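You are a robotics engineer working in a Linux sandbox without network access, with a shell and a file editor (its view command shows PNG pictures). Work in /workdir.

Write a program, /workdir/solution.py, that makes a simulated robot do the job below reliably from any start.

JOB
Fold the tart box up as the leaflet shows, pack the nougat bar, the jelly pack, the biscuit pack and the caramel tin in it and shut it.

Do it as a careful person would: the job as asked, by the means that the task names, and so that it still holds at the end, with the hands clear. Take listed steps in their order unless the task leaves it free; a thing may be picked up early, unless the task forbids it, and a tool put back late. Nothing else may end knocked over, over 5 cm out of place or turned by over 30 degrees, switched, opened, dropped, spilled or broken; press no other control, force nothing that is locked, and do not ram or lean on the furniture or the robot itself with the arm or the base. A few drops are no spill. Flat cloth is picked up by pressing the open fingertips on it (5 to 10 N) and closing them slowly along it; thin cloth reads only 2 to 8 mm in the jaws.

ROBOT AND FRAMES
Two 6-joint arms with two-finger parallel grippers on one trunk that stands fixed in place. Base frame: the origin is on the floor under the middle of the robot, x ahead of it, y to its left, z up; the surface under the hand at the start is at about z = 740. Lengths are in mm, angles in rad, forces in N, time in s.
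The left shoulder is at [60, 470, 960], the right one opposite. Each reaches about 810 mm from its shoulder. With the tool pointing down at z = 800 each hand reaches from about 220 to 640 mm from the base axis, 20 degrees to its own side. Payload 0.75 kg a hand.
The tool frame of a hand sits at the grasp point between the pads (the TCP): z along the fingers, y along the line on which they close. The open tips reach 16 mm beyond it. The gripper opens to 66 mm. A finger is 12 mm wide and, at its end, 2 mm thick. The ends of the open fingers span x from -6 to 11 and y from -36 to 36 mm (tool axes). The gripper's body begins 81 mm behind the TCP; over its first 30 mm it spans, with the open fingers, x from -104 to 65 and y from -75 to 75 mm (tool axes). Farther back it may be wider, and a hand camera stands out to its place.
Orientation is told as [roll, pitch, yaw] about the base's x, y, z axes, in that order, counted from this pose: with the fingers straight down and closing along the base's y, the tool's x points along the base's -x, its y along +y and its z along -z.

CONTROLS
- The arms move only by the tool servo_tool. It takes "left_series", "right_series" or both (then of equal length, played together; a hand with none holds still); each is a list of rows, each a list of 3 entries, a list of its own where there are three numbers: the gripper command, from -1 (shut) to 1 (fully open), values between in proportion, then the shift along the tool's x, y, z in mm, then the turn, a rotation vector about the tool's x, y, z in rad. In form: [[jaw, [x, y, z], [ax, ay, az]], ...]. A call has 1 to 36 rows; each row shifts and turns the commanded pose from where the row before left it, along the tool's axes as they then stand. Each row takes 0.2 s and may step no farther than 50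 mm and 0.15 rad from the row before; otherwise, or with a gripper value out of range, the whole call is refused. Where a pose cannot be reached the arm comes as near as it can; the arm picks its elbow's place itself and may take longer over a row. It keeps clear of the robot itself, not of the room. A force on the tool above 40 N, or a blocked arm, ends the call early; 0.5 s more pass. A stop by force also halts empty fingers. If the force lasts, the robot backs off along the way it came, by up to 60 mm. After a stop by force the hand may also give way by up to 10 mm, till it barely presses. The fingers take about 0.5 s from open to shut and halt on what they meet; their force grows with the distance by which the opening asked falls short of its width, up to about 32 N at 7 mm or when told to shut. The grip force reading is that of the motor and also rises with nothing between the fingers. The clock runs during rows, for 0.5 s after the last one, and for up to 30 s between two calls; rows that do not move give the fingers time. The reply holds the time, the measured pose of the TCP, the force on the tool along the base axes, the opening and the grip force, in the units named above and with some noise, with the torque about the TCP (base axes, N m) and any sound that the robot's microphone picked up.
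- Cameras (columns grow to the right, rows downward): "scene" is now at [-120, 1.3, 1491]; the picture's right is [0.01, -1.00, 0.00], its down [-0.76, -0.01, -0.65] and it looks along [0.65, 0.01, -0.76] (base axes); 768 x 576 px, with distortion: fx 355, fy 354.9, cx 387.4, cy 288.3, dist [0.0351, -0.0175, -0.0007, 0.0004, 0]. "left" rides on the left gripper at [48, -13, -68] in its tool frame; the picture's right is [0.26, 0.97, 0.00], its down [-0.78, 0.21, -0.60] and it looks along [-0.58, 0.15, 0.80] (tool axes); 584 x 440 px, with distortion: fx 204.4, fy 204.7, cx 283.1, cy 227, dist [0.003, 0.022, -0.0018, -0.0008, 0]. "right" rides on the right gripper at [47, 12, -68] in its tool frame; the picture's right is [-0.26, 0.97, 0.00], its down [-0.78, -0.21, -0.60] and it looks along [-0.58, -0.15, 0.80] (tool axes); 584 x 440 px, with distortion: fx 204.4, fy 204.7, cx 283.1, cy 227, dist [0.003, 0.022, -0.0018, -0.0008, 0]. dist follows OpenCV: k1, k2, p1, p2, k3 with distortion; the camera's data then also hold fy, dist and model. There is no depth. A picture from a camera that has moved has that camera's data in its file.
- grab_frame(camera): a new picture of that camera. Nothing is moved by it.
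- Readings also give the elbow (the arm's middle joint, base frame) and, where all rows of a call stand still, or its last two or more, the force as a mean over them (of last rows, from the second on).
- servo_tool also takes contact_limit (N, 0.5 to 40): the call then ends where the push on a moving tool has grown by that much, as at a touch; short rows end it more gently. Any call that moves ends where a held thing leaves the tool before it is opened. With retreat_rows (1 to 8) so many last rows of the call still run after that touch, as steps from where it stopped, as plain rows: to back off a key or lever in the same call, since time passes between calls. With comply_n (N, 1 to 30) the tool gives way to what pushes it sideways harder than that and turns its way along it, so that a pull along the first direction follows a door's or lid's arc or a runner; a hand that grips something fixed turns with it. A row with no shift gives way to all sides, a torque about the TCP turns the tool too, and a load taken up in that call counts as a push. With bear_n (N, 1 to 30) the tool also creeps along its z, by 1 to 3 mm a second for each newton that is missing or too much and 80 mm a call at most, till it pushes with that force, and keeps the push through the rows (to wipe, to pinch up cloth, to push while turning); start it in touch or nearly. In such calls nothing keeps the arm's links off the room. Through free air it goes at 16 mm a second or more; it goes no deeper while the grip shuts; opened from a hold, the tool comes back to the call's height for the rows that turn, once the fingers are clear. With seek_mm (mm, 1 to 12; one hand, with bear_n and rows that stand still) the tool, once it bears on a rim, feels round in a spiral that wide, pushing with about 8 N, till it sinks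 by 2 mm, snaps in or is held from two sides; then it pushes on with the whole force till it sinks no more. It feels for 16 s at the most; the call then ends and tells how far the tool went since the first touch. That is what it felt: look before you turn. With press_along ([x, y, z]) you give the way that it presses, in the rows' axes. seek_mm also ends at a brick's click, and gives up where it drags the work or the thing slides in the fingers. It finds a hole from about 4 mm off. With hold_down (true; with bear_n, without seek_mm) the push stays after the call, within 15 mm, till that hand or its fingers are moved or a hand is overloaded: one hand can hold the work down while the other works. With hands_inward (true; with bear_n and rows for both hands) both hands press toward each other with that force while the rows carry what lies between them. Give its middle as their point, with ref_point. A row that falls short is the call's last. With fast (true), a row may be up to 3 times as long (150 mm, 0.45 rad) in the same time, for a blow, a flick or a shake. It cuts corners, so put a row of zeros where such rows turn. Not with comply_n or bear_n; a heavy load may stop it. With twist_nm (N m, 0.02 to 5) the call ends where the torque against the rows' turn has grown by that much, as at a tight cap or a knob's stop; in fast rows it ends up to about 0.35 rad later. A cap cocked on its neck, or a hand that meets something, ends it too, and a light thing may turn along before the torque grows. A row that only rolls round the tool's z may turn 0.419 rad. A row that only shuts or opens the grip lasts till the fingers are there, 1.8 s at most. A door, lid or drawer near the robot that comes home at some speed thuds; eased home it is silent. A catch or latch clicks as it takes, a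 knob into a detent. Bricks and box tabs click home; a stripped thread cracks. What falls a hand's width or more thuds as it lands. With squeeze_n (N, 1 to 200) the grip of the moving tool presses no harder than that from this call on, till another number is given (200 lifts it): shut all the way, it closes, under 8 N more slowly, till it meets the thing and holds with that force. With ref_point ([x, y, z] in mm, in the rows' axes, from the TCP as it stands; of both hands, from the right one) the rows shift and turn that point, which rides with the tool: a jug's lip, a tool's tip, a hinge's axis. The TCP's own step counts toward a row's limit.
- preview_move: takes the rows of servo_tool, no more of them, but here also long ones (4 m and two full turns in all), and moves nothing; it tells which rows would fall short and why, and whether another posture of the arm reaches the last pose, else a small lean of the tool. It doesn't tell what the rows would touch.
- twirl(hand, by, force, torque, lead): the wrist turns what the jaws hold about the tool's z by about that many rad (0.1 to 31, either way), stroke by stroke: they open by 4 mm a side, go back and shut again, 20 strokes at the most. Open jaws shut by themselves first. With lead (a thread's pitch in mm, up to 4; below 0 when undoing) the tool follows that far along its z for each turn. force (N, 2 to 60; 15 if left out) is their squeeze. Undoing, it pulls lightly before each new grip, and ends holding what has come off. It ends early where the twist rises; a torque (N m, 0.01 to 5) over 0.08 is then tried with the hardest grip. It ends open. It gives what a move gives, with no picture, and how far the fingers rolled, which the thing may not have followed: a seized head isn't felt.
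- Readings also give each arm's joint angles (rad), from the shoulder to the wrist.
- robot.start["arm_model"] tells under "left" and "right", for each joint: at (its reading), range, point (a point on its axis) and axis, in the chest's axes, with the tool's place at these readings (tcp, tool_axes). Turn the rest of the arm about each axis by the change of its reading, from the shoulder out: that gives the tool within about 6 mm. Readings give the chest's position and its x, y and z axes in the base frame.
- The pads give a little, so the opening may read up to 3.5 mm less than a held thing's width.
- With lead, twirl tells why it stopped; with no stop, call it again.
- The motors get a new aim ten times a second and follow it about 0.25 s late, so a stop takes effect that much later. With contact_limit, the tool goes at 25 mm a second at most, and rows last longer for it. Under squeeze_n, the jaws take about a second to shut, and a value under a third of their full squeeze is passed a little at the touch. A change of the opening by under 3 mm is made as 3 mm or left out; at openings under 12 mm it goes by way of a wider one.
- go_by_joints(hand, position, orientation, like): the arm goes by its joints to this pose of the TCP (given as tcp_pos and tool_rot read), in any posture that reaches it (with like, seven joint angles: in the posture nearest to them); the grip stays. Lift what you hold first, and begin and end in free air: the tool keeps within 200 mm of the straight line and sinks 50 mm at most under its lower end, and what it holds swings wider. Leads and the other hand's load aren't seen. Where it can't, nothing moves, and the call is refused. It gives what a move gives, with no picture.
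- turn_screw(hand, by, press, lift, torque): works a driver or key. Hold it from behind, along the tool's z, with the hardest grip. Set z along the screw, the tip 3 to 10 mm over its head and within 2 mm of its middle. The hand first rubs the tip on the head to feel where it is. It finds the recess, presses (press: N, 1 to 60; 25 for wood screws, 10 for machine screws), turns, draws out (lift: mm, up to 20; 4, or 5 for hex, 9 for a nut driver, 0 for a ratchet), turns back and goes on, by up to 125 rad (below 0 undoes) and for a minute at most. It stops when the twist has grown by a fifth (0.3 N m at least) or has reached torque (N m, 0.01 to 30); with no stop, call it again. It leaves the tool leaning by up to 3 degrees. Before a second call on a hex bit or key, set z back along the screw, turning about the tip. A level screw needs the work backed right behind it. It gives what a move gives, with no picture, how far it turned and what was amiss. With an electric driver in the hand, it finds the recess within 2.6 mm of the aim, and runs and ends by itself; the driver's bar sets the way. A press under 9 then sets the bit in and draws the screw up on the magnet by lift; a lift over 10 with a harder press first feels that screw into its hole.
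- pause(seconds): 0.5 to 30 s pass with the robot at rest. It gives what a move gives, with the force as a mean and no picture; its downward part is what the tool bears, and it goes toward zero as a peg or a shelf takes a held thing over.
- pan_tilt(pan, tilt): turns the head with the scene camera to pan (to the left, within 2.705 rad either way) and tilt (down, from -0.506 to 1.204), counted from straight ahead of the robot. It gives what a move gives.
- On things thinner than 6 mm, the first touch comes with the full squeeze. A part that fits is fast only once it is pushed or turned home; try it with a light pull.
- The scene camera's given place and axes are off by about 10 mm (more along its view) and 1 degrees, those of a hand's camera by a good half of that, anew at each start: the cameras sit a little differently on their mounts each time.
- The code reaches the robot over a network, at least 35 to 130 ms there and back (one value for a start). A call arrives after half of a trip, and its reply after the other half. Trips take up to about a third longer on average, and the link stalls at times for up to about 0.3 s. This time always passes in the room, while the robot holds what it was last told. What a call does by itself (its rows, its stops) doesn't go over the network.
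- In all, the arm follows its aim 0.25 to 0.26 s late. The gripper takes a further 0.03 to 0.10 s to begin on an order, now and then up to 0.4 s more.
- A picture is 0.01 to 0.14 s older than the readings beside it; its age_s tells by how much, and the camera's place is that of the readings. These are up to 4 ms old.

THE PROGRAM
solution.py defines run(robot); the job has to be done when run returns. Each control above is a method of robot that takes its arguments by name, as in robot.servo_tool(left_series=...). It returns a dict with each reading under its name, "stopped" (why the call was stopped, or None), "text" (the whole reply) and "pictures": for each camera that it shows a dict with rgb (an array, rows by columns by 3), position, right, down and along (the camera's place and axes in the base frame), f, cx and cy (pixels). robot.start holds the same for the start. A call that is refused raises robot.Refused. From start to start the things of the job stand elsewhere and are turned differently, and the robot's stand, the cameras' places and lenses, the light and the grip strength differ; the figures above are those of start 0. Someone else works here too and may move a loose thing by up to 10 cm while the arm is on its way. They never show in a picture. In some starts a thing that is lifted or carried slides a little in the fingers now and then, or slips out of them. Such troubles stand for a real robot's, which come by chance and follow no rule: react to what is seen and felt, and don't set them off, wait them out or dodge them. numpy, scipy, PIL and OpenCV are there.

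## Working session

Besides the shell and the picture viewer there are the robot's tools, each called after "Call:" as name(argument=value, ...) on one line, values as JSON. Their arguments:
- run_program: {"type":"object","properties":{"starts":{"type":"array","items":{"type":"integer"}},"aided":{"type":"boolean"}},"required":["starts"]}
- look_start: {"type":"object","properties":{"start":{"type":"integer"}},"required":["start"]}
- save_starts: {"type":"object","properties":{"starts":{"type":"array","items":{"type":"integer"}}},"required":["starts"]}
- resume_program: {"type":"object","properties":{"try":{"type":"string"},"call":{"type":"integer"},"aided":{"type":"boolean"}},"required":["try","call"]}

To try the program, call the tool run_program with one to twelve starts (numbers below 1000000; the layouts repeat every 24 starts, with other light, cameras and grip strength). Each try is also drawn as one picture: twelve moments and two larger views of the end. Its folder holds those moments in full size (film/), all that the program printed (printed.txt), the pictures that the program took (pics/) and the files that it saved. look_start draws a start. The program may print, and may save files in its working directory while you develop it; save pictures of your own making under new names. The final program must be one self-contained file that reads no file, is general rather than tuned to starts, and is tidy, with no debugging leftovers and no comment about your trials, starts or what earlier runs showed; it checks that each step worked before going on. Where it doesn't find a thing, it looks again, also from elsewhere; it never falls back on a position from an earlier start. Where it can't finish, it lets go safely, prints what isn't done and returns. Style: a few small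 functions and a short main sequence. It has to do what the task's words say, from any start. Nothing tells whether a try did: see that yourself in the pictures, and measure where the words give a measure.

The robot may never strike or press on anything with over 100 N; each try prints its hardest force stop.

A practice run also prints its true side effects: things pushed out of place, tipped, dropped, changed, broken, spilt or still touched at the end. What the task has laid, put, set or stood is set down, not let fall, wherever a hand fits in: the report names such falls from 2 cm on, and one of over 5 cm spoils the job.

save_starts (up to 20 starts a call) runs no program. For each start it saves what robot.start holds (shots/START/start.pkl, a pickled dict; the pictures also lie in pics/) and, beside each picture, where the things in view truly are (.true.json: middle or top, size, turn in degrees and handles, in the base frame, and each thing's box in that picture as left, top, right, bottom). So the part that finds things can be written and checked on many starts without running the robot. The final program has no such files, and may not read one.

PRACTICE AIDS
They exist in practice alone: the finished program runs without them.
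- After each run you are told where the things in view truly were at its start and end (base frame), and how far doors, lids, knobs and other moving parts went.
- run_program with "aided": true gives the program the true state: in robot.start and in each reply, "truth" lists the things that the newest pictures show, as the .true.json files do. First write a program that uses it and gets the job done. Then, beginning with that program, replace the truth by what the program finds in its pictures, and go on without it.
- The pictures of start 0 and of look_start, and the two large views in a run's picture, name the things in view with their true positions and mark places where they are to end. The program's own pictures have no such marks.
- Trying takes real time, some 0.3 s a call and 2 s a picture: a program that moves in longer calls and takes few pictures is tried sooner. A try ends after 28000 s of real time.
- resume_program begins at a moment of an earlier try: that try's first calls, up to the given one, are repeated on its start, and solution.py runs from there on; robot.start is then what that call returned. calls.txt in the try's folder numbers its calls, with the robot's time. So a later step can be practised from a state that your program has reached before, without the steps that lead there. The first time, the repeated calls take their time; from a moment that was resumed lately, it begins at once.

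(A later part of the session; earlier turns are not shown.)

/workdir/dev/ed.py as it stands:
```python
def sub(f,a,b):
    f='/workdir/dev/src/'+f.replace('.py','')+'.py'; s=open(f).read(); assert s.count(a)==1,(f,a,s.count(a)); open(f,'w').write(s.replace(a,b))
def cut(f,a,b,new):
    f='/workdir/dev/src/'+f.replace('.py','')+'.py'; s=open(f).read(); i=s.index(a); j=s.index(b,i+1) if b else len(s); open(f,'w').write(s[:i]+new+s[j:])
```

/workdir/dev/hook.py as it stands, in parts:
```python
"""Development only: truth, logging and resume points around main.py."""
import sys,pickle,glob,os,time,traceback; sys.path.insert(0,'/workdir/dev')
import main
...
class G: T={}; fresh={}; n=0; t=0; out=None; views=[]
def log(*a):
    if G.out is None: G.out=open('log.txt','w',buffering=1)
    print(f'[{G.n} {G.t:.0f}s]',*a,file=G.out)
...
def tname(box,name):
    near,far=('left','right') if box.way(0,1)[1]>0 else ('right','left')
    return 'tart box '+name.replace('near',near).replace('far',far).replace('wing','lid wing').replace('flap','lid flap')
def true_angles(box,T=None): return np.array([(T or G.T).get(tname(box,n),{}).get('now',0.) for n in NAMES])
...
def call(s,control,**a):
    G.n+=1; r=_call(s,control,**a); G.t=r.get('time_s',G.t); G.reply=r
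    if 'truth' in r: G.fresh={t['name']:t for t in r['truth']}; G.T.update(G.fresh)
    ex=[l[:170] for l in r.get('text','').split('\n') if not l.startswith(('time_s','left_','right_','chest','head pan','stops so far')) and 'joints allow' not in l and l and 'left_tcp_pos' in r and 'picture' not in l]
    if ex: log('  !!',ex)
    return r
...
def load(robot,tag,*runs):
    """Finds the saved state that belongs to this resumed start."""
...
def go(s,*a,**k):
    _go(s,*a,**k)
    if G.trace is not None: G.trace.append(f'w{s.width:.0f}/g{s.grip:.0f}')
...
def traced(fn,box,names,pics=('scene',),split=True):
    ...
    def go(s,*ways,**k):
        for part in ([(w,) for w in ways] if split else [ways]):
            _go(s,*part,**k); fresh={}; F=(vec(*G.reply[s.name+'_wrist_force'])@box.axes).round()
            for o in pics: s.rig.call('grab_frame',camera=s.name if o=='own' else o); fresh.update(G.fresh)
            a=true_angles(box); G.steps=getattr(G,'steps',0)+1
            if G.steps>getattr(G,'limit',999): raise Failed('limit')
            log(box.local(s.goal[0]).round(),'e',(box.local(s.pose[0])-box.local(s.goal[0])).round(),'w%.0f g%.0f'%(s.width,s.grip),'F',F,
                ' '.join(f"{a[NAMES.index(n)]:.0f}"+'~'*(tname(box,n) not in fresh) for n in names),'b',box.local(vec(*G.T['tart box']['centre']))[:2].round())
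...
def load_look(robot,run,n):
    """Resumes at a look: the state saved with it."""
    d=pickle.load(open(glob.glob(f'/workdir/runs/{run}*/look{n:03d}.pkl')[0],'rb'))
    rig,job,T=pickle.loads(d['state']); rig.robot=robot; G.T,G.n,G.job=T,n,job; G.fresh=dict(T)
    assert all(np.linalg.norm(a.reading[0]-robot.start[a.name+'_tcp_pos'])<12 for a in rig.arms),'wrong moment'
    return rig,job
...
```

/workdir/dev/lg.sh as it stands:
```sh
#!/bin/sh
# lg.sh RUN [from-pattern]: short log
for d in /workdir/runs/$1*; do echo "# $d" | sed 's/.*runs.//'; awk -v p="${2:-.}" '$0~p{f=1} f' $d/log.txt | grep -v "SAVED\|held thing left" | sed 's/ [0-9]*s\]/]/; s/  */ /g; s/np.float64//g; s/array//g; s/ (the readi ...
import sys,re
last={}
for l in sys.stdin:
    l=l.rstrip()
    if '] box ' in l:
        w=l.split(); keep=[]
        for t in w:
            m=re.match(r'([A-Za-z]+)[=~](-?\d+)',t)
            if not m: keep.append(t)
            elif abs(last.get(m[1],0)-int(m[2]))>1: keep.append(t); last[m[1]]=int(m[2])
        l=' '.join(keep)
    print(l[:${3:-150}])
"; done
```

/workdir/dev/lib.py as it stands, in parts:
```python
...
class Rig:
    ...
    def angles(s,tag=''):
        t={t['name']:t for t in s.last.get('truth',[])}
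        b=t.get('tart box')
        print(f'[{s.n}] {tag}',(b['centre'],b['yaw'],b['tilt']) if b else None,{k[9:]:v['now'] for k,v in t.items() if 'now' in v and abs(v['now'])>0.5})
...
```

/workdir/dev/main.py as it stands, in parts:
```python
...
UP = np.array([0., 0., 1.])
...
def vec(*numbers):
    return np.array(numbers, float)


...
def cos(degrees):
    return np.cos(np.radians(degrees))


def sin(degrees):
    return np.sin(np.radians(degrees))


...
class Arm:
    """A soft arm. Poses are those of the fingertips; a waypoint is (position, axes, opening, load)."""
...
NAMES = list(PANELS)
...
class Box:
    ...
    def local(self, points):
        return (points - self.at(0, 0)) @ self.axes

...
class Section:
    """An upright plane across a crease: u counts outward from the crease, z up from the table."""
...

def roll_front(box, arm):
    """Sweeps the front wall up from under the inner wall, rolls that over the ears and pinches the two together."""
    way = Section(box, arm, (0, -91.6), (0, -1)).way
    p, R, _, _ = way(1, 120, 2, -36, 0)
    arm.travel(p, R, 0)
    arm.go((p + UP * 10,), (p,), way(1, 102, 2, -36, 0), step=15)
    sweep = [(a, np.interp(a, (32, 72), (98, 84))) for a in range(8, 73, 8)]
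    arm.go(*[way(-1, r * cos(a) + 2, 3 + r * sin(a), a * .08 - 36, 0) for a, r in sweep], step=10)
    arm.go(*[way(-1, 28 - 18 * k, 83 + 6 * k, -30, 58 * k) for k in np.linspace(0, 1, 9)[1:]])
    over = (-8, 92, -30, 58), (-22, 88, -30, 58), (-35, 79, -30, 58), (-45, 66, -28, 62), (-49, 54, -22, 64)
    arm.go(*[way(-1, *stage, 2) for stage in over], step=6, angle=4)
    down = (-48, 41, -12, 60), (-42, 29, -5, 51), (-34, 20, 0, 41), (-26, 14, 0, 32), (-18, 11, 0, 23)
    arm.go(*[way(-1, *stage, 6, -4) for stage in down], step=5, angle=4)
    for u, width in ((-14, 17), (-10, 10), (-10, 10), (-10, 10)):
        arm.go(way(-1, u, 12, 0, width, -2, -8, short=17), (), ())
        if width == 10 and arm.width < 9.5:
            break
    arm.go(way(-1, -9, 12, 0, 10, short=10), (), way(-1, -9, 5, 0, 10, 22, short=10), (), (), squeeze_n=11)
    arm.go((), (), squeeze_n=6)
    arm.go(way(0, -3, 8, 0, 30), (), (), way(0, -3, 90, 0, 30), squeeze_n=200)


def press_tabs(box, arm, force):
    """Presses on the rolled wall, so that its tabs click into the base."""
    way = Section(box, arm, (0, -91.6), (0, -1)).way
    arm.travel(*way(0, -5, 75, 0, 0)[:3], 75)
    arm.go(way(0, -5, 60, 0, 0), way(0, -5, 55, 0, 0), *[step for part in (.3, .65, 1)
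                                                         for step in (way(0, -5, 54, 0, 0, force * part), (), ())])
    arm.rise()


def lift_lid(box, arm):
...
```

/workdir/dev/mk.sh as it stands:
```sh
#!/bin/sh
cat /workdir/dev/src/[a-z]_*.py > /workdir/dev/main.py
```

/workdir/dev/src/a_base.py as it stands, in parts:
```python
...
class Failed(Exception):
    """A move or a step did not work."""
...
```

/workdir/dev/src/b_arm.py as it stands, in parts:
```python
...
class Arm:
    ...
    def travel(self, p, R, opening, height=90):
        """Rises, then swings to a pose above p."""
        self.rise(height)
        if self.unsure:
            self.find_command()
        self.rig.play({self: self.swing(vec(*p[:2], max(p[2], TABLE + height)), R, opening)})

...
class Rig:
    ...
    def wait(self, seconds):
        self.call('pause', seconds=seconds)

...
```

```bash
cd /workdir; cat runs/107_start7/log.txt | cut -c1-160; sh dev/lg.sh 105_start7 "== roll" 170 | head -40
```

```text
[330 616s] [  -0. -194.    2.] e [ 2. -4. -2.] w0 g23 F [-11. -16.  11.] 0 -1 6 89 88 b [-3.  3.]
[333 621s] [  -0. -120.   83.] e [ 1. -0.  1.] w0 g23 F [-5. -6.  2.] 63 8 18 89 87 b [-3.  4.]
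[336 623s] [  -0. -127.   75.] e [-1.  1.  2.] w58 g0 F [ 2. -1.  4.] 77 7 16 89 87 b [-3.  4.]
[339 627s] [ -0. -72.  42.] e [ 0. -0.  3.] w62 g0 F [-5. -6.  5.] 90 62 28 89 88 b [-3.  4.]
[342 630s] [ -0. -85.  11.] e [-3. -4. -4.] w23 g2 F [2. 8. 5.] 89 71 103 89 88 b [-3.  4.]
[345 631s] [ -0. -86.  12.] e [-3. -2. -4.] w8 g33 F [-3.  7. -5.] 90 70 110 89 88 b [-3.  3.]
[348 632s] [ -0. -87.  12.] e [-3. -2. -4.] w8 g33 F [ 3. 10. -6.] 90 70 110 89 88 b [-3.  3.]
[351 635s] [ -0. -88.   5.] e [-3. -0. -2.] w9 g9 F [ 4.  5. 21.] 90 70 110 89 88 b [-3.  3.]
[354 636s] [ -0. -88.   5.] e [-3. -1. -2.] w9 g7 F [-5. -2. 17.] 90 70 110 89 88 b [-3.  3.]
[357 639s] [ -0. -89.  90.] e [-1. -0. -0.] w30 g0 F [-1. -0. -4.] 52 39 64 89 88 b [-2.  3.]
105_start7
[297] == roll_the_front_wall
[301] pin -22.0 [ 1. 6. 22.] [ 2. -0. 0.]
[304] box 396,83 -175 ns=78 nfe=89 nbe=90 fs=78 ffe=89 fbe=93
[313] stroke 0 p0 w54/g7 w54/g10 w54/g12 w53/g11 w52/g6
[317] box 396,82 -175 iw=8
[326] box 396,82 -175 ns=89 fs=88
[340] box 396,83 -176 fw=51 wt=40 iw=63
[345] !! ['stopped in row 15 (left hand): the force on the tool passed its limit at 40 N
[345] PRINT Trying again to roll the front wall over and click its tabs home: stopped in row 15 (left hand): the force on the tool passed its limit at 40 N
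[350] e left [ 1. -0. 0.]
[352] box 397,83 -175 iw=61 fs=90
[353] e left [ 1. -2. 1.]
[369] e left [ 1. -1. -1.]
[371] box 403,22 -175 fw=14 iw=43
[372] e left [ 2. -2. 0.]
[383] !! ['stopped in row 3 (left hand): the arm was blocked; the commanded pose is now the measured one']
[383] FAILED Failed('stopped in row 3 (left hand): the arm was blocked; the commanded pose is now the measured one') ['roll_the_front_wall:1240', 'persist:715', '<lambda>
```

```bash
cd /workdir; for s in 2 3 5; do sh dev/lg.sh 105_start$s "== roll" 120 | sed -n '6,10p'; done; python3 - <<'E'
import pickle,sys
sys.path.insert(0,'dev')
from hook import *
d=pickle.load(open('runs/105_start7/look340.pkl','rb'))
rig,job,T=pickle.loads(d['state'])
for k in ('tart box','tart box inner wall','tart box wall top','tart box front wall'): print(T[k])
E
grep -c . runs/105_start7/calls.txt; ls runs/107_start7/pics | head -30
```

```text
[321] box 414,82 178 iw=11
[330] box 414,82 178 ns=90 fs=92
[339] !! ['heard: click, click']
[344] box 414,82 178 fw=90 wt=80 iw=99 nfe=90 ffe=90
[350] box 413,83 179
[332] box 423,-82 3 iw=8
[341] box 423,-82 3 ns=88 fs=88
[355] box 423,-82 3 fw=90 wt=74 iw=105 nfe=90 ffe=90
[357] !! ['heard: click, click']
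[361] box 423,-82 3 wt=89 iw=90
[278] box 415,88 -178 iw=8
[287] box 414,87 -177 ns=90 fs=88
[301] box 414,87 -178 fw=90 wt=72 iw=107 nfe=90
[303] !! ['heard: click, click']
[307] box 414,87 -178 wt=84 iw=95
{'name': 'tart box', 'centre': [396.0, 83.0, 741.0], 'size': [173.0, 183.0, 3.0], 'yaw': -176.0, 'tilt': 0, 'foot_top_z': [740.0, 743.0]}
{'name': 'tart box inner wall', 'centre': [389.0, 184.0, 799.0], 'handles': [[390.0, 168.0, 807.0]], 'moves': 'turns', 'axis': [1.0, 0.08, 0.0], 'pivot': [387.0, 206.0, 788.0], 'now': 63.0, 'shut_open': [90.0, 0.0]}
{'name': 'tart box wall top', 'centre': [387.0, 206.0, 785.0], 'moves': 'turns', 'axis': [1.0, 0.08, 0.0], 'pivot': [387.0, 206.0, 781.0], 'now': 39.6, 'shut_open': [90.0, 0.0]}
{'name': 'tart box front wall', 'centre': [388.0, 191.0, 762.0], 'moves': 'turns', 'axis': [1.0, 0.08, 0.0], 'pivot': [389.0, 175.0, 741.0], 'now': 51.4, 'shut_open': [90.0, 0.0]}
383
371_left.json
371_left.png
375_scene.json
375_scene.png
376_left.json
376_left.png
378_scene.json
378_scene.png
379_left.json
379_left.png
381_scene.json
381_scene.png
382_left.json
382_left.png
384_scene.json
384_scene.png
385_left.json
385_left.png
387_scene.json
387_scene.png
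388_left.json
388_left.png
390_scene.json
390_scene.png
391_left.json
391_left.png
393_scene.json
393_scene.png
394_left.json
394_left.png
```

```bash
cd /workdir; cat > dev/exp_roll.py <<'E'
from hook import *
def down(box,arm):
    way = Section(box, arm, (0, -91.6), (0, -1)).way
    p, R, _, _ = way(1, 120, 2, -36, 0)
    arm.travel(p, R, 0)
    arm.go((p + UP * 10,), (p,), way(1, 102, 2, -36, 0), step=15)
    sweep = [(a, np.interp(a, (32, 72), (98, 84))) for a in range(8, 73, 8)]
    arm.go(*[way(-1, r * cos(a) + 2, 3 + r * sin(a), a * .08 - 36, 0) for a, r in sweep], step=10)
    arm.go(*[way(-1, 28 - 18 * k, 83 + 6 * k, -30, 58 * k) for k in np.linspace(0, 1, 9)[1:]])
    over = (-8, 92, -30, 58), (-22, 88, -30, 58), (-35, 79, -30, 58), (-45, 66, -28, 62), (-49, 54, -22, 64)
    arm.go(*[way(-1, *stage, 2) for stage in over], step=6, angle=4)
    return way
def rep(tag,box,arm):
    F=(vec(*arm.force)@box.axes).round(); p,R=arm.pose; y=R[:,1]*np.sign(R[:,1]@box.way(0,1))
    arm.rig.call('grab_frame',camera='scene'); a=true_angles(box); names=['front wall','wall top','inner wall']
    if not all(tname(box,n) in G.fresh for n in names): f=dict(G.fresh); arm.rig.call('grab_frame',camera=arm.name); G.fresh.update(f); a=true_angles(box)
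    log(tag,box.local(p+y*arm.width/2).round(1),'t%.1f w%.1f g%.0f'%(np.degrees(np.arcsin(-y[2])),arm.width,arm.grip),'F',F,' '.join(f"{a[NAMES.index(n)]:.1f}"+'~'*(tname(box,n) not in G.fresh) for n in names))
E
cat > solution.py <<'E'
import sys; sys.path.insert(0,'/workdir/dev')
from exp_roll import *
main.survey=truth_survey
def run(robot):
    rig,job=load_look(robot,'105_start7',326); box=job.box; arm=job.front
    way=down(box,arm); rep('over',box,arm)
    for stage in (-48, 41, -12, 60), (-42, 29, -5, 51), (-34, 22, 0, 41), (-26, 20, 0, 32), (-18, 20, 0, 23), (-14,20,0,17):
        arm.go(way(-1, *stage, 6, -4), step=5, angle=4); rep('d',box,arm)
    for sq,press in (7,15),(11,22),(16,30),(24,30):
        arm.go(way(-1, -10, 22, 0, 10, -2, -4, short=10), (), (), squeeze_n=sq); rep('pinch',box,arm)
        arm.go(way(-1, -9, 15, 0, 10, press, short=10), (), squeeze_n=sq); rep('drag',box,arm)
        arm.go(way(-1, -9, 8, 0, 10, press, short=10), (), squeeze_n=sq); rep('drag',box,arm)
        arm.go(way(-1, -9, 8, 0, 10, 0, short=10), (), squeeze_n=4)
        arm.go(way(-1, -12, 22, 0, 15, 0, -4), (), squeeze_n=200); rep('up',box,arm)
E
python3 -c "import solution"
```

```text
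(no output)
```

Call:
resume_program(try="105_start7", call=326, aided=true)

```text
start 7: the program crashed; ended at 654 s after 43 calls; force stops 1, the hardest at 40 N; side effects: tart box is still touched; tart box front is still touched; tart box inner is still touched; tart box left back ear is still touched; picture: runs/108_start7/film.png
truly, at the start (base frame, mm): tart box middle [447.0, -69.0, 741.0], turned 164.0 degrees; nougat bar middle [514.0, 347.0, 749.0], turned -58.0 degrees; tart box inside top [446.0, -70.0, 743.0], turned 164.0 degrees; jelly pack middle [620.0, 321.0, 749.0], turned -109.0 degrees; biscuit pack middle [566.0, -494.0, 749.0], turned -79.0 degrees; caramel tin middle [367.0, -515.0, 749.0], turned 131.0 degrees; tart box right front ear middle [372.0, 76.0, 741.0], turned to -0.0 degrees (shut 90.0, open 0.0); tart box right side middle [339.0, -37.0, 741.0], turned to -0.0 degrees (shut 90.0, open 0.0); tart box front wall middle [480.0, 44.0, 741.0], turned to -0.0 degrees (shut 90.0, open 0.0); tart box wall top middle [488.0, 72.0, 741.0], turned to -0.0 degrees (shut 90.0, open 0.0); tart box inner wall middle [496.0, 99.0, 741.0], turned to -0.0 degrees (shut 90.0, open 0.0); tart box back wall middle [414.0, -181.0, 741.0], turned to -0.0 degrees (shut 90.0, open 0.0); tart box lid middle [383.0, -289.0, 741.0], turned to 0.0 degrees (shut 90.0, open 0.0); tart box right back ear middle [307.0, -149.0, 741.0], turned to 0.0 degrees (shut 90.0, open 0.0); tart box right lid wing middle [284.0, -263.0, 741.0], turned to 0.0 degrees (shut 90.0, open 0.0); tart box left back ear middle [522.0, -212.0, 741.0], turned to 0.0 degrees (shut 90.0, open 0.0)
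truly, at the end (base frame, mm): tart box middle [396.0, 83.0, 741.0], turned -175.0 degrees; nougat bar middle [493.0, 371.0, 749.0], turned -56.0 degrees; tart box inside top [396.0, 81.0, 743.0], turned -175.0 degrees; jelly pack middle [488.0, 508.0, 749.0], turned -89.0 degrees; biscuit pack middle [486.0, -519.0, 749.0], turned -82.0 degrees; caramel tin middle [367.0, -515.0, 749.0], turned 131.0 degrees; tart box front wall middle [388.0, 174.0, 767.0], turned to 89.8 degrees (shut 90.0, open 0.0); tart box inner wall middle [389.0, 167.0, 769.0], turned to 104.8 degrees (shut 90.0, open 0.0); tart box wall top middle [388.0, 171.0, 793.0], turned to 75.3 degrees (shut 90.0, open 0.0); tart box right front ear middle [331.0, 166.0, 768.0], turned to 89.6 degrees (shut 90.0, open 0.0); tart box left front ear middle [446.0, 175.0, 768.0], turned to 89.7 degrees (shut 90.0, open 0.0); tart box left back ear middle [461.0, 1.0, 768.0], turned to 93.4 degrees (shut 90.0, open 0.0); tart box back wall middle [405.0, -34.0, 741.0], turned to -0.0 degrees (shut 90.0, open 0.0); tart box right back ear middle [345.0, -10.0, 768.0], turned to 89.5 degrees (shut 90.0, open 0.0); tart box left side middle [482.0, 90.0, 767.0], turned to 88.5 degrees (shut 90.0, open 0.0); tart box right side middle [309.0, 75.0, 767.0], turned to 88.6 degrees (shut 90.0, open 0.0)
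truly, parts that move: tart box right front ear turns from 90 (shut) to 0 (open) degrees: -0 at the start, -0 to 90.1 on the way, 89.6 at the end; tart box right side turns from 90 (shut) to 0 (open) degrees: -0 at the start, -0 to 89.1 on the way, 88.6 at the end; tart box front wall turns from 90 (shut) to 0 (open) degrees: -0 at the start, -0 to 90.5 on the way, 89.8 at the end; tart box wall top turns from 90 (shut) to 0 (open) degrees: -0 at the start, -1.3 to 79.2 on the way, 75.3 at the end; tart box inner wall turns from 90 (shut) to 0 (open) degrees: -0 at the start, -0 to 112 on the way, 104.8 at the end; tart box back wall turns from 90 (shut) to 0 (open) degrees: -0 at the start, -0 to -0 on the way, -0 at the end; tart box lid turns from 90 (shut) to 0 (open) degrees: 0 at the start, 0 to 0 on the way, 0 at the end; tart box right back ear turns from 90 (shut) to 0 (open) degrees: 0 at the start, 0 to 89.5 on the way, 89.5 at the end
Traceback (most recent call last):
  File "solution.py", line 13, in run
    arm.go(way(-1, -9, 8, 0, 10, 0, short=10), (), squeeze_n=4)
    ~~~~~~^^^^^^^^^^^^^^^^^^^^^^^^^^^^^^^^^^^^^^^^^^^^^^^^^^^^^
  File "/workdir/dev/hook.py", line 101, in go
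    _go(s,*a,**k)
    ~~~^^^^^^^^^^
  File "/workdir/dev/main.py", line 209, in go
    self.rig.play({self: self.line(waypoints, step, angle)}, **options)
    ~~~~~~~~~~~~~^^^^^^^^^^^^^^^^^^^^^^^^^^^^^^^^^^^^^^^^^^^^^^^^^^^^^^
  File "/workdir/dev/main.py", line 303, in play
    raise Failed(reply['stopped'] or 'a pose was out of reach')
main.Failed: stopped in row 2 (left hand): the force on the tool passed its limit at 40 N (the readings are from after the stop); the commanded pose is now the measured one
```

```bash
cd /workdir; cat runs/108_start7/log.txt | cut -c1-160 | sed 's/ [0-9]*s\]/]/; s/  */ /g'
```

```text
[332] over [ 0.4 -42.6 57.7] t-22.5 w64.1 g0 F [-5. -7. 5.] 90.5 60.5 28.1
[334] d [ -0.4 -48.3 38.2] t-11.3 w60.6 g2 F [-3. -2. 4.] 89.6 67.1 49.8
[336] d [ -0.8 -55.7 26.6] t-4.4 w50.8 g1 F [-5. -5. 5.] 87.4 79.0 57.3
[338] d [ -1.1 -62.9 20.4] t0.5 w41.0 g1 F [-5. -5. 5.] 88.0 79.2 70.1
[340] d [ -1.7 -66.5 18.9] t0.6 w32.3 g1 F [-2. -0. 6.] 88.2 79.1 75.5
[342] d [ -3.2 -76. 17.2] t0.1 w24.2 g3 F [ 8. 14. -4.] 88.9 77.5 91.3
[344] d [ -3.7 -78.1 18.9] t0.1 w17.9 g2 F [-3. 3. -5.] 89.0 75.5 94.5
[346] pinch [ -3.2 -80.4 20.9] t0.4 w13.4 g4 F [-4. 2. -2.] 89.3 71.9 101.0
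[348] drag [ -1.9 -79.3 13.1] t-0.3 w14.2 g6 F [ 5. 8. 11.] 89.3 71.8 101.3
[350] drag [ -2.4 -79. 6.4] t0.2 w14.4 g8 F [-4. -2. 14.] 89.4 71.3 102.4
[353] up [ 2.1 -79.1 24.6] t-0.3 w15.9 g2 F [ 1. 5. -6.] 89.2 65.7 104.2
[355] pinch [ 1.5 -84.5 24.6] t0.1 w8.3 g22 F [-2. -1. 5.] 90.1 68.0 112.0
[357] drag [ 1.8 -84.3 22.2] t-0.4 w8.4 g22 F [ 6. 1. 30.] 90.2 71.6 108.6
[359] drag [ -0.9 -84.1 4.6] t-0.0 w9.2 g10 F [ 2. 2. 15.] 89.8 73.8 106.4
[362] up [ 1. -81.2 23.9] t0.1 w15.2 g0 F [ 2. 2. -6.] 89.8 72.1 106.7
[364] pinch [ 0.8 -84.4 24. ] t0.0 w8.4 g23 F [-2. -3. 4.] 89.9 72.4 107.8
[366] drag [ -0.5 -84.4 15.7] t-0.2 w9.1 g17 F [ 9. 7. 24.] 89.8 74.5 105.7
[368] drag [ -2. -84.3 8.2] t0.0 w9.1 g18 F [-0. -2. 25.] 89.8 75.4 104.9
[369] !! ['stopped in row 2 (left hand): the force on the tool passed its limit at 40 N (the readings are from after the stop); the commanded pose is now
```

```bash
cd /workdir/dev; python3 - <<'E'
from ed import *
cut('g_moves','def roll_front(','def press_tabs(','''def roll_front(box, arm):
    """Sweeps the front wall up from under the inner wall and rolls that over the ears. Then the jaws pinch
    the two together and slide down them, which draws the tabs into their slots."""
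    way = Section(box, arm, (0, -91.6), (0, -1)).way
    if box['wall top'] + box['inner wall'] < 70:
        p, R, _, _ = way(1, 120, 2, -36, 0)
        arm.travel(p, R, 0)
        arm.go((p + UP * 10,), (p,), way(1, 102, 2, -36, 0), step=15)
        sweep = [(a, np.interp(a, (32, 72), (98, 84))) for a in range(8, 73, 8)]
        arm.go(*[way(-1, r * cos(a) + 2, 3 + r * sin(a), a * .08 - 36, 0) for a, r in sweep], step=10)
        arm.go(*[way(-1, 28 - 18 * k, 83 + 6 * k, -30, 58 * k) for k in np.linspace(0, 1, 9)[1:]])
        arm.go(*[way(-1, u, z, -30, 58, 2) for u, z in ((-8, 92), (-22, 88), (-35, 79))], step=6)
    else:                                        # it has sprung back half open
        arm.travel(*way(1, 70, 25, -45, 66)[:3], 110)
        arm.go(*[way(1, u, z, -45, 66) for u, z in ((70, 25), (30, 33), (14, 39))], step=10)
    arm.go(way(-1, -45, 66, -28, 62, 2), way(-1, -49, 54, -22, 64, 2), step=6, angle=4)
    down = (-48, 41, -12, 60), (-42, 29, -5, 51), (-34, 22, 0, 41), (-26, 20, 0, 32), (-18, 20, 0, 23), (-14, 20, 0, 17)
    arm.go(*[way(-1, *stage, 6, -4) for stage in down], step=5, angle=4)
    for z in (22, 27, 27):
        arm.go(way(-1, -12, z, 0, 15, 0, -4), squeeze_n=200)
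        for _ in range(3):
            arm.go(way(-1, -10, z, 0, 10, 0, -6, short=17), (), ())
            if arm.width < 9.5:
                break
        arm.go(way(-1, -9, z - 3, 0, 10, 18, short=10), (), way(-1, -9, 7, 0, 10, 21, short=10), (), step=4, squeeze_n=13)
        arm.go((), (), squeeze_n=6)
        arm.go(way(-1, -11, 8, 0, 15), (), squeeze_n=200)
    arm.go(way(0, -3, 8, 0, 30), (), way(0, -3, 90, 0, 30))


''')
E
sh mk.sh; cd ..; cat > solution.py <<'E'
import sys; sys.path.insert(0,'/workdir/dev')
from exp_roll import *
main.survey=truth_survey
import hook
def run(robot):
    rig,job=load_look(robot,'105_start7',340); box=job.box; arm=job.front; box.angles[:]=true_angles(box)
    g=Arm.go
    def go(s,*a,**k): g(s,*a,**k); rep('',box,s)
    Arm.go=go
    roll_front(box,arm); press_tabs(box,arm,24)
E
python3 -c "import solution"
```

```text
(no output)
```

Call:
resume_program(try="105_start7", call=340, aided=true)

```text
start 7: the program crashed; ended at 686 s after 50 calls; force stops 1, the hardest at 44 N; side effects: tart box is still touched; tart box front is still touched; tart box roll is still touched; tart box inner is still touched; picture: runs/109_start7/film.png
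truly, at the start (base frame, mm): tart box middle [447.0, -69.0, 741.0], turned 164.0 degrees; nougat bar middle [514.0, 347.0, 749.0], turned -58.0 degrees; tart box inside top [446.0, -70.0, 743.0], turned 164.0 degrees; jelly pack middle [620.0, 321.0, 749.0], turned -109.0 degrees; biscuit pack middle [566.0, -494.0, 749.0], turned -79.0 degrees; caramel tin middle [367.0, -515.0, 749.0], turned 131.0 degrees; tart box right front ear middle [372.0, 76.0, 741.0], turned to -0.0 degrees (shut 90.0, open 0.0); tart box right side middle [339.0, -37.0, 741.0], turned to -0.0 degrees (shut 90.0, open 0.0); tart box front wall middle [480.0, 44.0, 741.0], turned to -0.0 degrees (shut 90.0, open 0.0); tart box wall top middle [488.0, 72.0, 741.0], turned to -0.0 degrees (shut 90.0, open 0.0); tart box inner wall middle [496.0, 99.0, 741.0], turned to -0.0 degrees (shut 90.0, open 0.0); tart box back wall middle [414.0, -181.0, 741.0], turned to -0.0 degrees (shut 90.0, open 0.0); tart box lid middle [383.0, -289.0, 741.0], turned to 0.0 degrees (shut 90.0, open 0.0); tart box right back ear middle [307.0, -149.0, 741.0], turned to 0.0 degrees (shut 90.0, open 0.0); tart box right lid wing middle [284.0, -263.0, 741.0], turned to 0.0 degrees (shut 90.0, open 0.0); tart box left back ear middle [522.0, -212.0, 741.0], turned to 0.0 degrees (shut 90.0, open 0.0)
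truly, at the end (base frame, mm): tart box middle [400.0, 87.0, 773.0], turned -176.0 degrees; nougat bar middle [493.0, 371.0, 749.0], turned -56.0 degrees; tart box inside top [400.0, 85.0, 774.0], turned -176.0 degrees; jelly pack middle [488.0, 508.0, 749.0], turned -89.0 degrees; biscuit pack middle [486.0, -519.0, 749.0], turned -82.0 degrees; caramel tin middle [367.0, -515.0, 749.0], turned 131.0 degrees; tart box front wall middle [393.0, 183.0, 828.0], turned to 47.8 degrees (shut 90.0, open 0.0); tart box inner wall middle [394.0, 168.0, 861.0], turned to 89.5 degrees (shut 90.0, open 0.0); tart box wall top middle [392.0, 193.0, 855.0], turned to 16.7 degrees (shut 90.0, open 0.0); tart box right front ear middle [337.0, 157.0, 827.0], turned to 88.7 degrees (shut 90.0, open 0.0); tart box left front ear middle [451.0, 166.0, 828.0], turned to 88.4 degrees (shut 90.0, open 0.0); tart box left back ear middle [465.0, 0.0, 768.0], turned to 90.8 degrees (shut 90.0, open 0.0); tart box back wall middle [409.0, -25.0, 742.0], turned to 19.2 degrees (shut 90.0, open 0.0); tart box right back ear middle [349.0, -9.0, 768.0], turned to 89.2 degrees (shut 90.0, open 0.0); tart box left side middle [487.0, 85.0, 798.0], turned to 90.0 degrees (shut 90.0, open 0.0); tart box right side middle [314.0, 72.0, 797.0], turned to 89.1 degrees (shut 90.0, open 0.0)
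truly, parts that move: tart box right front ear turns from 90 (shut) to 0 (open) degrees: -0 at the start, -0 to 90.1 on the way, 88.7 at the end; tart box right side turns from 90 (shut) to 0 (open) degrees: -0 at the start, -0 to 89.1 on the way, 89.1 at the end; tart box front wall turns from 90 (shut) to 0 (open) degrees: -0 at the start, -0 to 90.5 on the way, 47.8 at the end; tart box wall top turns from 90 (shut) to 0 (open) degrees: -0 at the start, -1.1 to 70.7 on the way, 16.7 at the end; tart box inner wall turns from 90 (shut) to 0 (open) degrees: -0 at the start, -0 to 109.6 on the way, 89.5 at the end; tart box back wall turns from 90 (shut) to 0 (open) degrees: -0 at the start, -0 to 19.2 on the way, 19.2 at the end; tart box lid turns from 90 (shut) to 0 (open) degrees: 0 at the start, 0 to 0 on the way, 0 at the end; tart box right back ear turns from 90 (shut) to 0 (open) degrees: 0 at the start, 0 to 89.5 on the way, 89.2 at the end
Traceback (most recent call last):
  File "solution.py", line 10, in run
    roll_front(box,arm); press_tabs(box,arm,24)
    ~~~~~~~~~~^^^^^^^^^
  File "/workdir/dev/main.py", line 937, in roll_front
    arm.go(way(0, -3, 8, 0, 30), (), way(0, -3, 90, 0, 30))
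    ~~~~~~^^^^^^^^^^^^^^^^^^^^^^^^^^^^^^^^^^^^^^^^^^^^^^^^^
  File "solution.py", line 8, in go
    def go(s,*a,**k): g(s,*a,**k); rep('',box,s)
                      ~^^^^^^^^^^
  File "/workdir/dev/hook.py", line 101, in go
    _go(s,*a,**k)
    ~~~^^^^^^^^^^
  File "/workdir/dev/main.py", line 209, in go
    self.rig.play({self: self.line(waypoints, step, angle)}, **options)
    ~~~~~~~~~~~~~^^^^^^^^^^^^^^^^^^^^^^^^^^^^^^^^^^^^^^^^^^^^^^^^^^^^^^
  File "/workdir/dev/main.py", line 303, in play
    raise Failed(reply['stopped'] or 'a pose was out of reach')
main.Failed: stopped in row 5 (right hand): the force on the tool passed its limit at 44 N (the readings are from after the stop); the commanded pose is now the measured one
```

```bash
cd /workdir; cat runs/109_start7/log.txt | cut -c1-160 | sed 's/ [0-9]*s\]/]/; s/  */ /g'
```

```text
[343] [ 0.8 -57.9 85.3] t-45.2 w66.0 g0 F [-5. -5. 3.] 73.1 39.6 62.9
[345] [ -1.2 -44.1 52.7] t-22.1 w62.2 g0 F [-7. -6. 3.] 72.9 39.6 62.9
[347] [ -2.1 -73. 15.6] t1.2 w42.5 g32 F [ 9. 8. -2.] 60.7 23.7 94.8
[349] [ -2.1 -71. 16.8] t0.7 w42.6 g32 F [-1. -2. -8.] 62.8 21.8 94.2
[351] [ -2.1 -70.6 17.4] t0.7 w42.6 g32 F [ -0. 2. -12.] 63.2 21.2 94.2
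[353] [ -2.1 -70.5 17.8] t0.7 w42.6 g32 F [ -0. 2. -11.] 63.2 21.1 94.2
[355] [ -2.1 -70.5 17.9] t0.8 w42.6 g33 F [ 0. 2. -11.] 63.2 21.0 94.2
[357] [ -5.1 -75.7 2.6] t1.2 w40.7 g13 F [ 3. -4. 24.] 57.9 32.5 85.6
[359] [ -5. -75.6 2.5] t1.3 w40.7 g6 F [-12. -17. 23.] 58.1 32.4 85.6
[361] [ -4.9 -67.7 7.5] t0.1 w40.0 g30 F [-3. -2. -7.] 68.0 17.2 89.8
[363] [ -4.1 -71. 18.2] t0.7 w39.8 g30 F [ 4. 6. -16.] 60.7 19.3 91.8
[365] [ -3.9 -73.2 18.9] t1.4 w39.8 g30 F [ -2. 4. -15.] 58.0 21.8 92.1
[367] [ -3.7 -73.1 19.2] t1.3 w39.8 g30 F [ 1. 6. -13.] 58.0 21.8 91.9
[369] [ -3.7 -72.9 19.8] t1.3 w39.8 g30 F [ 1. 5. -12.] 58.1 21.8 91.7
[371] [ -7.6 -76.3 2.4] t1.2 w40.3 g15 F [-3. -6. 33.] 57.1 29.7 88.4
[373] [ -7.5 -76.4 2.4] t1.2 w40.3 g7 F [-10. -14. 28.] 57.1 29.7 88.3
[375] [ -5.4 -70.1 5.7] t0.8 w40.0 g32 F [-15. -14. 15.] 64.1 21.6 89.2
[377] [ -5. -70.8 13. ] t1.3 w39.8 g31 F [ 1. 3. -16.] 62.0 20.4 90.5
[379] [ -4.6 -72.3 14.3] t1.6 w39.8 g31 F [ 0. 4. -15.] 60.4 21.2 91.2
[381] [ -4.1 -71.8 15.6] t1.3 w39.8 g32 F [ -0. 5. -13.] 60.8 21.0 90.5
[383] [ -4. -71.4 16.4] t1.3 w39.8 g31 F [ 1. 4. -14.] 61.1 20.5 90.4
[385] [ -8.7 -77.1 2.7] t1.4 w40.3 g15 F [ -9. -12. 28.] 57.2 29.8 87.9
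[387] [ -8.4 -76.9 2.7] t1.4 w40.3 g7 F [-16. -20. 28.] 57.3 29.8 87.9
[389] [ -6.2 -70. 6. ] t1.0 w40.0 g32 F [-13. -11. 14.] 65.4 20.9 88.5
[390] !! ['stopped in row 5 (right hand): the force on the tool passed its limit at 44 N (the readings are from after the stop); the commanded pose is no
```

```bash
cd /workdir/dev; python3 - <<'E'
from ed import *
sub('g_moves','''        arm.go(*[way(-1, u, z, -30, 58, 2) for u, z in ((-8, 92), (-22, 88), (-35, 79))], step=6)
''','''        over = (-8, 92, -30, 58), (-22, 88, -30, 58), (-35, 79, -30, 58), (-45, 66, -28, 62), (-49, 54, -22, 64)
''')
sub('g_moves','''        arm.go(*[way(1, u, z, -45, 66) for u, z in ((70, 25), (30, 33), (14, 39))], step=10)
    arm.go(way(-1, -45, 66, -28, 62, 2), way(-1, -49, 54, -22, 64, 2), step=6, angle=4)
''','''        arm.go(*[way(1, u, z, -45, 66) for u, z in ((70, 25), (30, 33), (12, 36))], step=10)
        over = (-33, 72, -45, 50), (-38, 60, -34, 48), (-42, 48, -20, 48)
    arm.go(*[way(-1, *stage, 2) for stage in over], step=6, angle=4)
''')
sub('g_moves','''            if arm.width < 9.5:
                break
        arm.go(way(-1, -9, z - 3''','''            if arm.width < 9.5:
                break
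        if arm.width > 14:
            raise Failed('the inner wall does not lie against the front wall')
        arm.go(way(-1, -9, z - 3''')
E
sh mk.sh; cd ..; python3 -c "import solution"
```

```text
(no output)
```

Call:
resume_program(try="105_start7", call=340, aided=true)

```text
start 7: the program crashed; ended at 658 s after 15 calls; force stops 0; side effects: tart box is still touched; tart box front is still touched; tart box roll is still touched; tart box inner is still touched; tart box left back ear is still touched; picture: runs/110_start7/film.png
truly, at the start (base frame, mm): tart box middle [447.0, -69.0, 741.0], turned 164.0 degrees; nougat bar middle [514.0, 347.0, 749.0], turned -58.0 degrees; tart box inside top [446.0, -70.0, 743.0], turned 164.0 degrees; jelly pack middle [620.0, 321.0, 749.0], turned -109.0 degrees; biscuit pack middle [566.0, -494.0, 749.0], turned -79.0 degrees; caramel tin middle [367.0, -515.0, 749.0], turned 131.0 degrees; tart box right front ear middle [372.0, 76.0, 741.0], turned to -0.0 degrees (shut 90.0, open 0.0); tart box right side middle [339.0, -37.0, 741.0], turned to -0.0 degrees (shut 90.0, open 0.0); tart box front wall middle [480.0, 44.0, 741.0], turned to -0.0 degrees (shut 90.0, open 0.0); tart box wall top middle [488.0, 72.0, 741.0], turned to -0.0 degrees (shut 90.0, open 0.0); tart box inner wall middle [496.0, 99.0, 741.0], turned to -0.0 degrees (shut 90.0, open 0.0); tart box back wall middle [414.0, -181.0, 741.0], turned to -0.0 degrees (shut 90.0, open 0.0); tart box lid middle [383.0, -289.0, 741.0], turned to 0.0 degrees (shut 90.0, open 0.0); tart box right back ear middle [307.0, -149.0, 741.0], turned to 0.0 degrees (shut 90.0, open 0.0); tart box right lid wing middle [284.0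, -263.0, 741.0], turned to 0.0 degrees (shut 90.0, open 0.0); tart box left back ear middle [522.0, -212.0, 741.0], turned to 0.0 degrees (shut 90.0, open 0.0)
truly, at the end (base frame, mm): tart box middle [397.0, 83.0, 742.0], turned -176.0 degrees; nougat bar middle [493.0, 371.0, 749.0], turned -56.0 degrees; tart box inside top [397.0, 81.0, 743.0], turned -176.0 degrees; jelly pack middle [488.0, 508.0, 749.0], turned -89.0 degrees; biscuit pack middle [486.0, -519.0, 749.0], turned -82.0 degrees; caramel tin middle [367.0, -515.0, 749.0], turned 131.0 degrees; tart box front wall middle [389.0, 186.0, 766.0], turned to 64.1 degrees (shut 90.0, open 0.0); tart box inner wall middle [390.0, 172.0, 795.0], turned to 95.0 degrees (shut 90.0, open 0.0); tart box wall top middle [388.0, 197.0, 792.0], turned to 20.0 degrees (shut 90.0, open 0.0); tart box left front ear middle [448.0, 176.0, 769.0], turned to 88.9 degrees (shut 90.0, open 0.0); tart box right front ear middle [333.0, 167.0, 768.0], turned to 88.7 degrees (shut 90.0, open 0.0); tart box left back ear middle [462.0, 1.0, 768.0], turned to 93.1 degrees (shut 90.0, open 0.0); tart box back wall middle [406.0, -34.0, 741.0], turned to 0.3 degrees (shut 90.0, open 0.0); tart box right back ear middle [345.0, -10.0, 767.0], turned to 89.5 degrees (shut 90.0, open 0.0); tart box left side middle [484.0, 90.0, 768.0], turned to 88.2 degrees (shut 90.0, open 0.0); tart box right side middle [310.0, 77.0, 768.0], turned to 89.1 degrees (shut 90.0, open 0.0)
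truly, parts that move: tart box right front ear turns from 90 (shut) to 0 (open) degrees: -0 at the start, -0 to 89.3 on the way, 88.7 at the end; tart box right side turns from 90 (shut) to 0 (open) degrees: -0 at the start, -0 to 89.1 on the way, 89.1 at the end; tart box front wall turns from 90 (shut) to 0 (open) degrees: -0 at the start, -0 to 85.9 on the way, 64.1 at the end; tart box wall top turns from 90 (shut) to 0 (open) degrees: -0 at the start, -0 to 41.9 on the way, 20 at the end; tart box inner wall turns from 90 (shut) to 0 (open) degrees: -0 at the start, -0 to 95.5 on the way, 95 at the end; tart box back wall turns from 90 (shut) to 0 (open) degrees: -0 at the start, -0 to 0.3 on the way, 0.3 at the end; tart box lid turns from 90 (shut) to 0 (open) degrees: 0 at the start, 0 to 0 on the way, 0 at the end; tart box right back ear turns from 90 (shut) to 0 (open) degrees: 0 at the start, 0 to 89.5 on the way, 89.5 at the end
Traceback (most recent call last):
  File "solution.py", line 10, in run
    roll_front(box,arm); press_tabs(box,arm,24)
    ~~~~~~~~~~^^^^^^^^^
  File "/workdir/dev/main.py", line 936, in roll_front
    raise Failed('the inner wall does not lie against the front wall')
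main.Failed: the inner wall does not lie against the front wall
```

```bash
cd /workdir; cat runs/110_start7/log.txt | cut -c1-160 | sed 's/ [0-9]*s\]/]/; s/  */ /g'
```

```text
[343] [ 1.5 -55.4 84.4] t-45.7 w66.0 g1 F [-6. -6. 3.] 76.9 39.6 62.9
[345] [ -0.4 -51. 48.9] t-20.5 w47.4 g1 F [-5. -7. 2.] 85.9 41.9 66.6
[347] [ -2.2 -72.1 16.7] t1.0 w42.8 g33 F [ 6. 7. -0.] 61.5 22.9 95.5
[349] [ -2. -70.7 17.7] t0.7 w42.8 g33 F [-1. -1. -8.] 62.8 21.7 95.0
[351] [ -2. -69.6 18.7] t0.6 w42.8 g33 F [ -0. 1. -10.] 64.0 20.2 95.0
[353] [ -1.8 -69.5 19. ] t0.5 w42.8 g32 F [ -0. 2. -10.] 64.1 20.1 95.0
[355] [ -1.6 -69.4 19.2] t0.5 w42.8 g33 F [ -0. 2. -11.] 64.1 20.0 95.0
```

```bash
cd /workdir/dev; python3 - <<'E'
from ed import *
sub('g_moves','''    down = (-48, 41, -12, 60), (-42, 29, -5, 51), (-34, 22, 0, 41), (-26, 20, 0, 32), (-18, 20, 0, 23), (-14, 20, 0, 17)
''','''    down = (-41, 42, -14, 47), (-36, 32, -6, 41), (-30, 25, 0, 35), (-24, 21, 0, 29), (-18, 20, 0, 23), (-14, 20, 0, 17)
''')
sub('g_moves','(-45, 66, -28, 62), (-49, 54, -22, 64)','(-43, 66, -28, 60), (-45, 54, -22, 57)')
sub('g_moves','(-38, 60, -34, 48), (-42, 48, -20, 48)','(-36, 60, -34, 46), (-39, 50, -22, 45)')
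E
sh mk.sh; cd ..; python3 -c "import solution"
```

```text
(no output)
```

Call:
resume_program(try="105_start7", call=340, aided=true)

```text
start 7: the program ran to its end; ended at 686 s after 44 calls; force stops 0; side effects: tart box is still touched; tart box left back ear is still touched; picture: runs/111_start7/film.png
truly, at the start (base frame, mm): tart box middle [447.0, -69.0, 741.0], turned 164.0 degrees; nougat bar middle [514.0, 347.0, 749.0], turned -58.0 degrees; tart box inside top [446.0, -70.0, 743.0], turned 164.0 degrees; jelly pack middle [620.0, 321.0, 749.0], turned -109.0 degrees; biscuit pack middle [566.0, -494.0, 749.0], turned -79.0 degrees; caramel tin middle [367.0, -515.0, 749.0], turned 131.0 degrees; tart box right front ear middle [372.0, 76.0, 741.0], turned to -0.0 degrees (shut 90.0, open 0.0); tart box right side middle [339.0, -37.0, 741.0], turned to -0.0 degrees (shut 90.0, open 0.0); tart box front wall middle [480.0, 44.0, 741.0], turned to -0.0 degrees (shut 90.0, open 0.0); tart box wall top middle [488.0, 72.0, 741.0], turned to -0.0 degrees (shut 90.0, open 0.0); tart box inner wall middle [496.0, 99.0, 741.0], turned to -0.0 degrees (shut 90.0, open 0.0); tart box back wall middle [414.0, -181.0, 741.0], turned to -0.0 degrees (shut 90.0, open 0.0); tart box lid middle [383.0, -289.0, 741.0], turned to 0.0 degrees (shut 90.0, open 0.0); tart box right back ear middle [307.0, -149.0, 741.0], turned to 0.0 degrees (shut 90.0, open 0.0); tart box right lid wing middle [284.0, -263.0, 741.0], turned to 0.0 degrees (shut 90.0, open 0.0); tart box left back ear middle [522.0, -212.0, 741.0], turned to 0.0 degrees (shut 90.0, open 0.0)
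truly, at the end (base frame, mm): tart box middle [397.0, 83.0, 741.0], turned -176.0 degrees; nougat bar middle [493.0, 371.0, 749.0], turned -56.0 degrees; tart box inside top [397.0, 81.0, 743.0], turned -176.0 degrees; jelly pack middle [488.0, 508.0, 749.0], turned -89.0 degrees; biscuit pack middle [486.0, -519.0, 749.0], turned -82.0 degrees; caramel tin middle [367.0, -515.0, 749.0], turned 131.0 degrees; tart box inner wall middle [390.0, 184.0, 796.0], turned to 70.0 degrees (shut 90.0, open 0.0); tart box left back ear middle [462.0, 1.0, 767.0], turned to 92.9 degrees (shut 90.0, open 0.0); tart box back wall middle [406.0, -34.0, 741.0], turned to 0.0 degrees (shut 90.0, open 0.0); tart box right back ear middle [346.0, -10.0, 767.0], turned to 89.4 degrees (shut 90.0, open 0.0); tart box wall top middle [388.0, 208.0, 784.0], turned to 39.7 degrees (shut 90.0, open 0.0); tart box front wall middle [389.0, 191.0, 761.0], turned to 49.3 degrees (shut 90.0, open 0.0); tart box left side middle [484.0, 89.0, 767.0], turned to 89.5 degrees (shut 90.0, open 0.0); tart box left front ear middle [448.0, 176.0, 767.0], turned to 89.2 degrees (shut 90.0, open 0.0); tart box right front ear middle [333.0, 167.0, 767.0], turned to 88.6 degrees (shut 90.0, open 0.0); tart box right side middle [310.0, 77.0, 767.0], turned to 89.1 degrees (shut 90.0, open 0.0)
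truly, parts that move: tart box right front ear turns from 90 (shut) to 0 (open) degrees: -0 at the start, -0 to 90 on the way, 88.6 at the end; tart box right side turns from 90 (shut) to 0 (open) degrees: -0 at the start, -0 to 89.6 on the way, 89.1 at the end; tart box front wall turns from 90 (shut) to 0 (open) degrees: -0 at the start, -0 to 90.5 on the way, 49.3 at the end; tart box wall top turns from 90 (shut) to 0 (open) degrees: -0 at the start, -0 to 67.4 on the way, 39.7 at the end; tart box inner wall turns from 90 (shut) to 0 (open) degrees: -0 at the start, -0 to 118.8 on the way, 70 at the end; tart box back wall turns from 90 (shut) to 0 (open) degrees: -0 at the start, -0 to -0 on the way, 0 at the end; tart box lid turns from 90 (shut) to 0 (open) degrees: 0 at the start, 0 to 0 on the way, 0 at the end; tart box right back ear turns from 90 (shut) to 0 (open) degrees: 0 at the start, 0 to 89.5 on the way, 89.4 at the end
```

```bash
cd /workdir; cat runs/111_start7/log.txt | cut -c1-160 | sed 's/ [0-9]*s\]/]/; s/  */ /g'
```

```text
[343] [ 1.5 -55.4 84.4] t-45.7 w66.0 g1 F [-6. -6. 3.] 76.9 39.6 62.9
[345] [ -0.7 -52.5 51. ] t-22.3 w46.3 g0 F [-6. -7. 3.] 86.1 40.9 65.0
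[347] [ -3. -82.2 16.6] t0.8 w17.6 g2 F [ 6. 9. -2.] 89.9 66.0 111.3
[349] [ -1.9 -81. 21.8] t0.1 w15.0 g2 F [-1. 3. -6.] 89.8 64.5 110.5
[351] [ -1.9 -84.2 22.1] t0.4 w8.1 g34 F [-10. -3. 4.] 90.2 65.6 114.3
[353] [ -2.5 -84. 6.2] t-0.1 w9.0 g14 F [ 3. 5. 19.] 90.1 67.2 112.8
[355] [ -4. -83.8 2.6] t0.2 w9.1 g8 F [-5. -3. 14.] 90.1 67.4 112.5
[357] [ 0.8 -78. 11.3] t-0.4 w15.4 g1 F [ 2. 3. -6.] 89.5 62.9 109.0
[359] [ 0.5 -79.7 26.3] t0.1 w15.7 g2 F [-0. 3. -7.] 89.6 59.3 111.6
[361] [ 0.8 -84.3 27.3] t0.3 w8.0 g33 F [ 3. 9. -4.] 90.4 61.8 117.8
[363] [ -2.5 -84.1 7.5] t-0.3 w9.0 g14 F [ 2. 4. 19.] 90.3 63.6 116.1
[365] [ -4.9 -83.7 2.5] t0.3 w9.1 g7 F [-6. -1. 15.] 90.3 64.2 115.4
[367] [ -0.3 -77.7 10.8] t-0.3 w15.4 g1 F [-2. 1. 0.] 89.6 61.3 110.5
[369] [ 1.6 -78.7 29.3] t-0.2 w15.4 g2 F [ 1. 6. -6.] 89.3 57.4 109.7
[371] [ 1.8 -84.3 29.4] t0.1 w7.9 g33 F [-2. 2. 3.] 90.5 60.8 118.8
[373] [ -2.3 -83.8 7.9] t-0.1 w9.0 g14 F [ 2. 2. 19.] 90.4 62.3 117.4
[375] [ -4.7 -83.6 2.7] t0.5 w9.1 g8 F [-5. -4. 14.] 90.3 63.2 116.4
[377] [ 0.5 -77.6 10.7] t-0.4 w15.6 g1 F [ 0. 3. -4.] 89.6 60.1 111.4
[379] [ 0. -73.5 92.1] t-0.2 w29.8 g0 F [-1. -0. -4.] 52.1 39.7 70.0
[382] [ -1.5 -87.2 54. ] t-0.0 w0.0 g26 F [ 1. 2. 25.] 48.6 42.6 79.4
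[384] [ -1. -85.5 91.9] t-0.5 w0.0 g26 F [ 0. -0. -5.] 49.3 39.7 70.0
```

```bash
cd /workdir; cat > solution.py <<'E'
import sys; sys.path.insert(0,'/workdir/dev')
from exp_roll import *
main.survey=truth_survey
def run(robot):
    rig,job=load_look(robot,'105_start7',340); box=job.box; arm=job.front; box.angles[:]=true_angles(box)
    way = Section(box, arm, (0, -91.6), (0, -1)).way
    def go(*a,**k): arm.go(*a,**k); rep('',box,arm)
    arm.travel(*way(1, 70, 25, -45, 66)[:3], 110)
    arm.go(*[way(1, u, z, -45, 66) for u, z in ((70, 25), (30, 33), (12, 36))], step=10)
    over = (-33, 72, -45, 50), (-36, 60, -34, 46), (-39, 50, -22, 45)
    arm.go(*[way(-1, *stage, 2) for stage in over], step=6, angle=4)
    for stage in (-35, 43, -12, 40), (-27, 40, -4, 31), (-21, 39, 0, 24), (-18, 34, 0, 20), (-15, 29, 0, 17), (-12, 24, 0, 13), (-10, 19, 0, 9):
        go(way(-1, *stage, 5, -4), step=5, angle=4)
    log('pinch'); go(way(-1, -10, 19, 0, 10, 5, -4, short=17), ())
    go(way(-1, -9, 19, 0, 10, 22, short=17), ())
    for _ in range(3): rig.wait(2); rep('wait',box,arm)
    go(way(-1, -9, 12, 0, 10, 22, short=17), ())
    for _ in range(2): rig.wait(2); rep('wait',box,arm)
E
python3 -c "import solution"
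```

```text
(no output)
```

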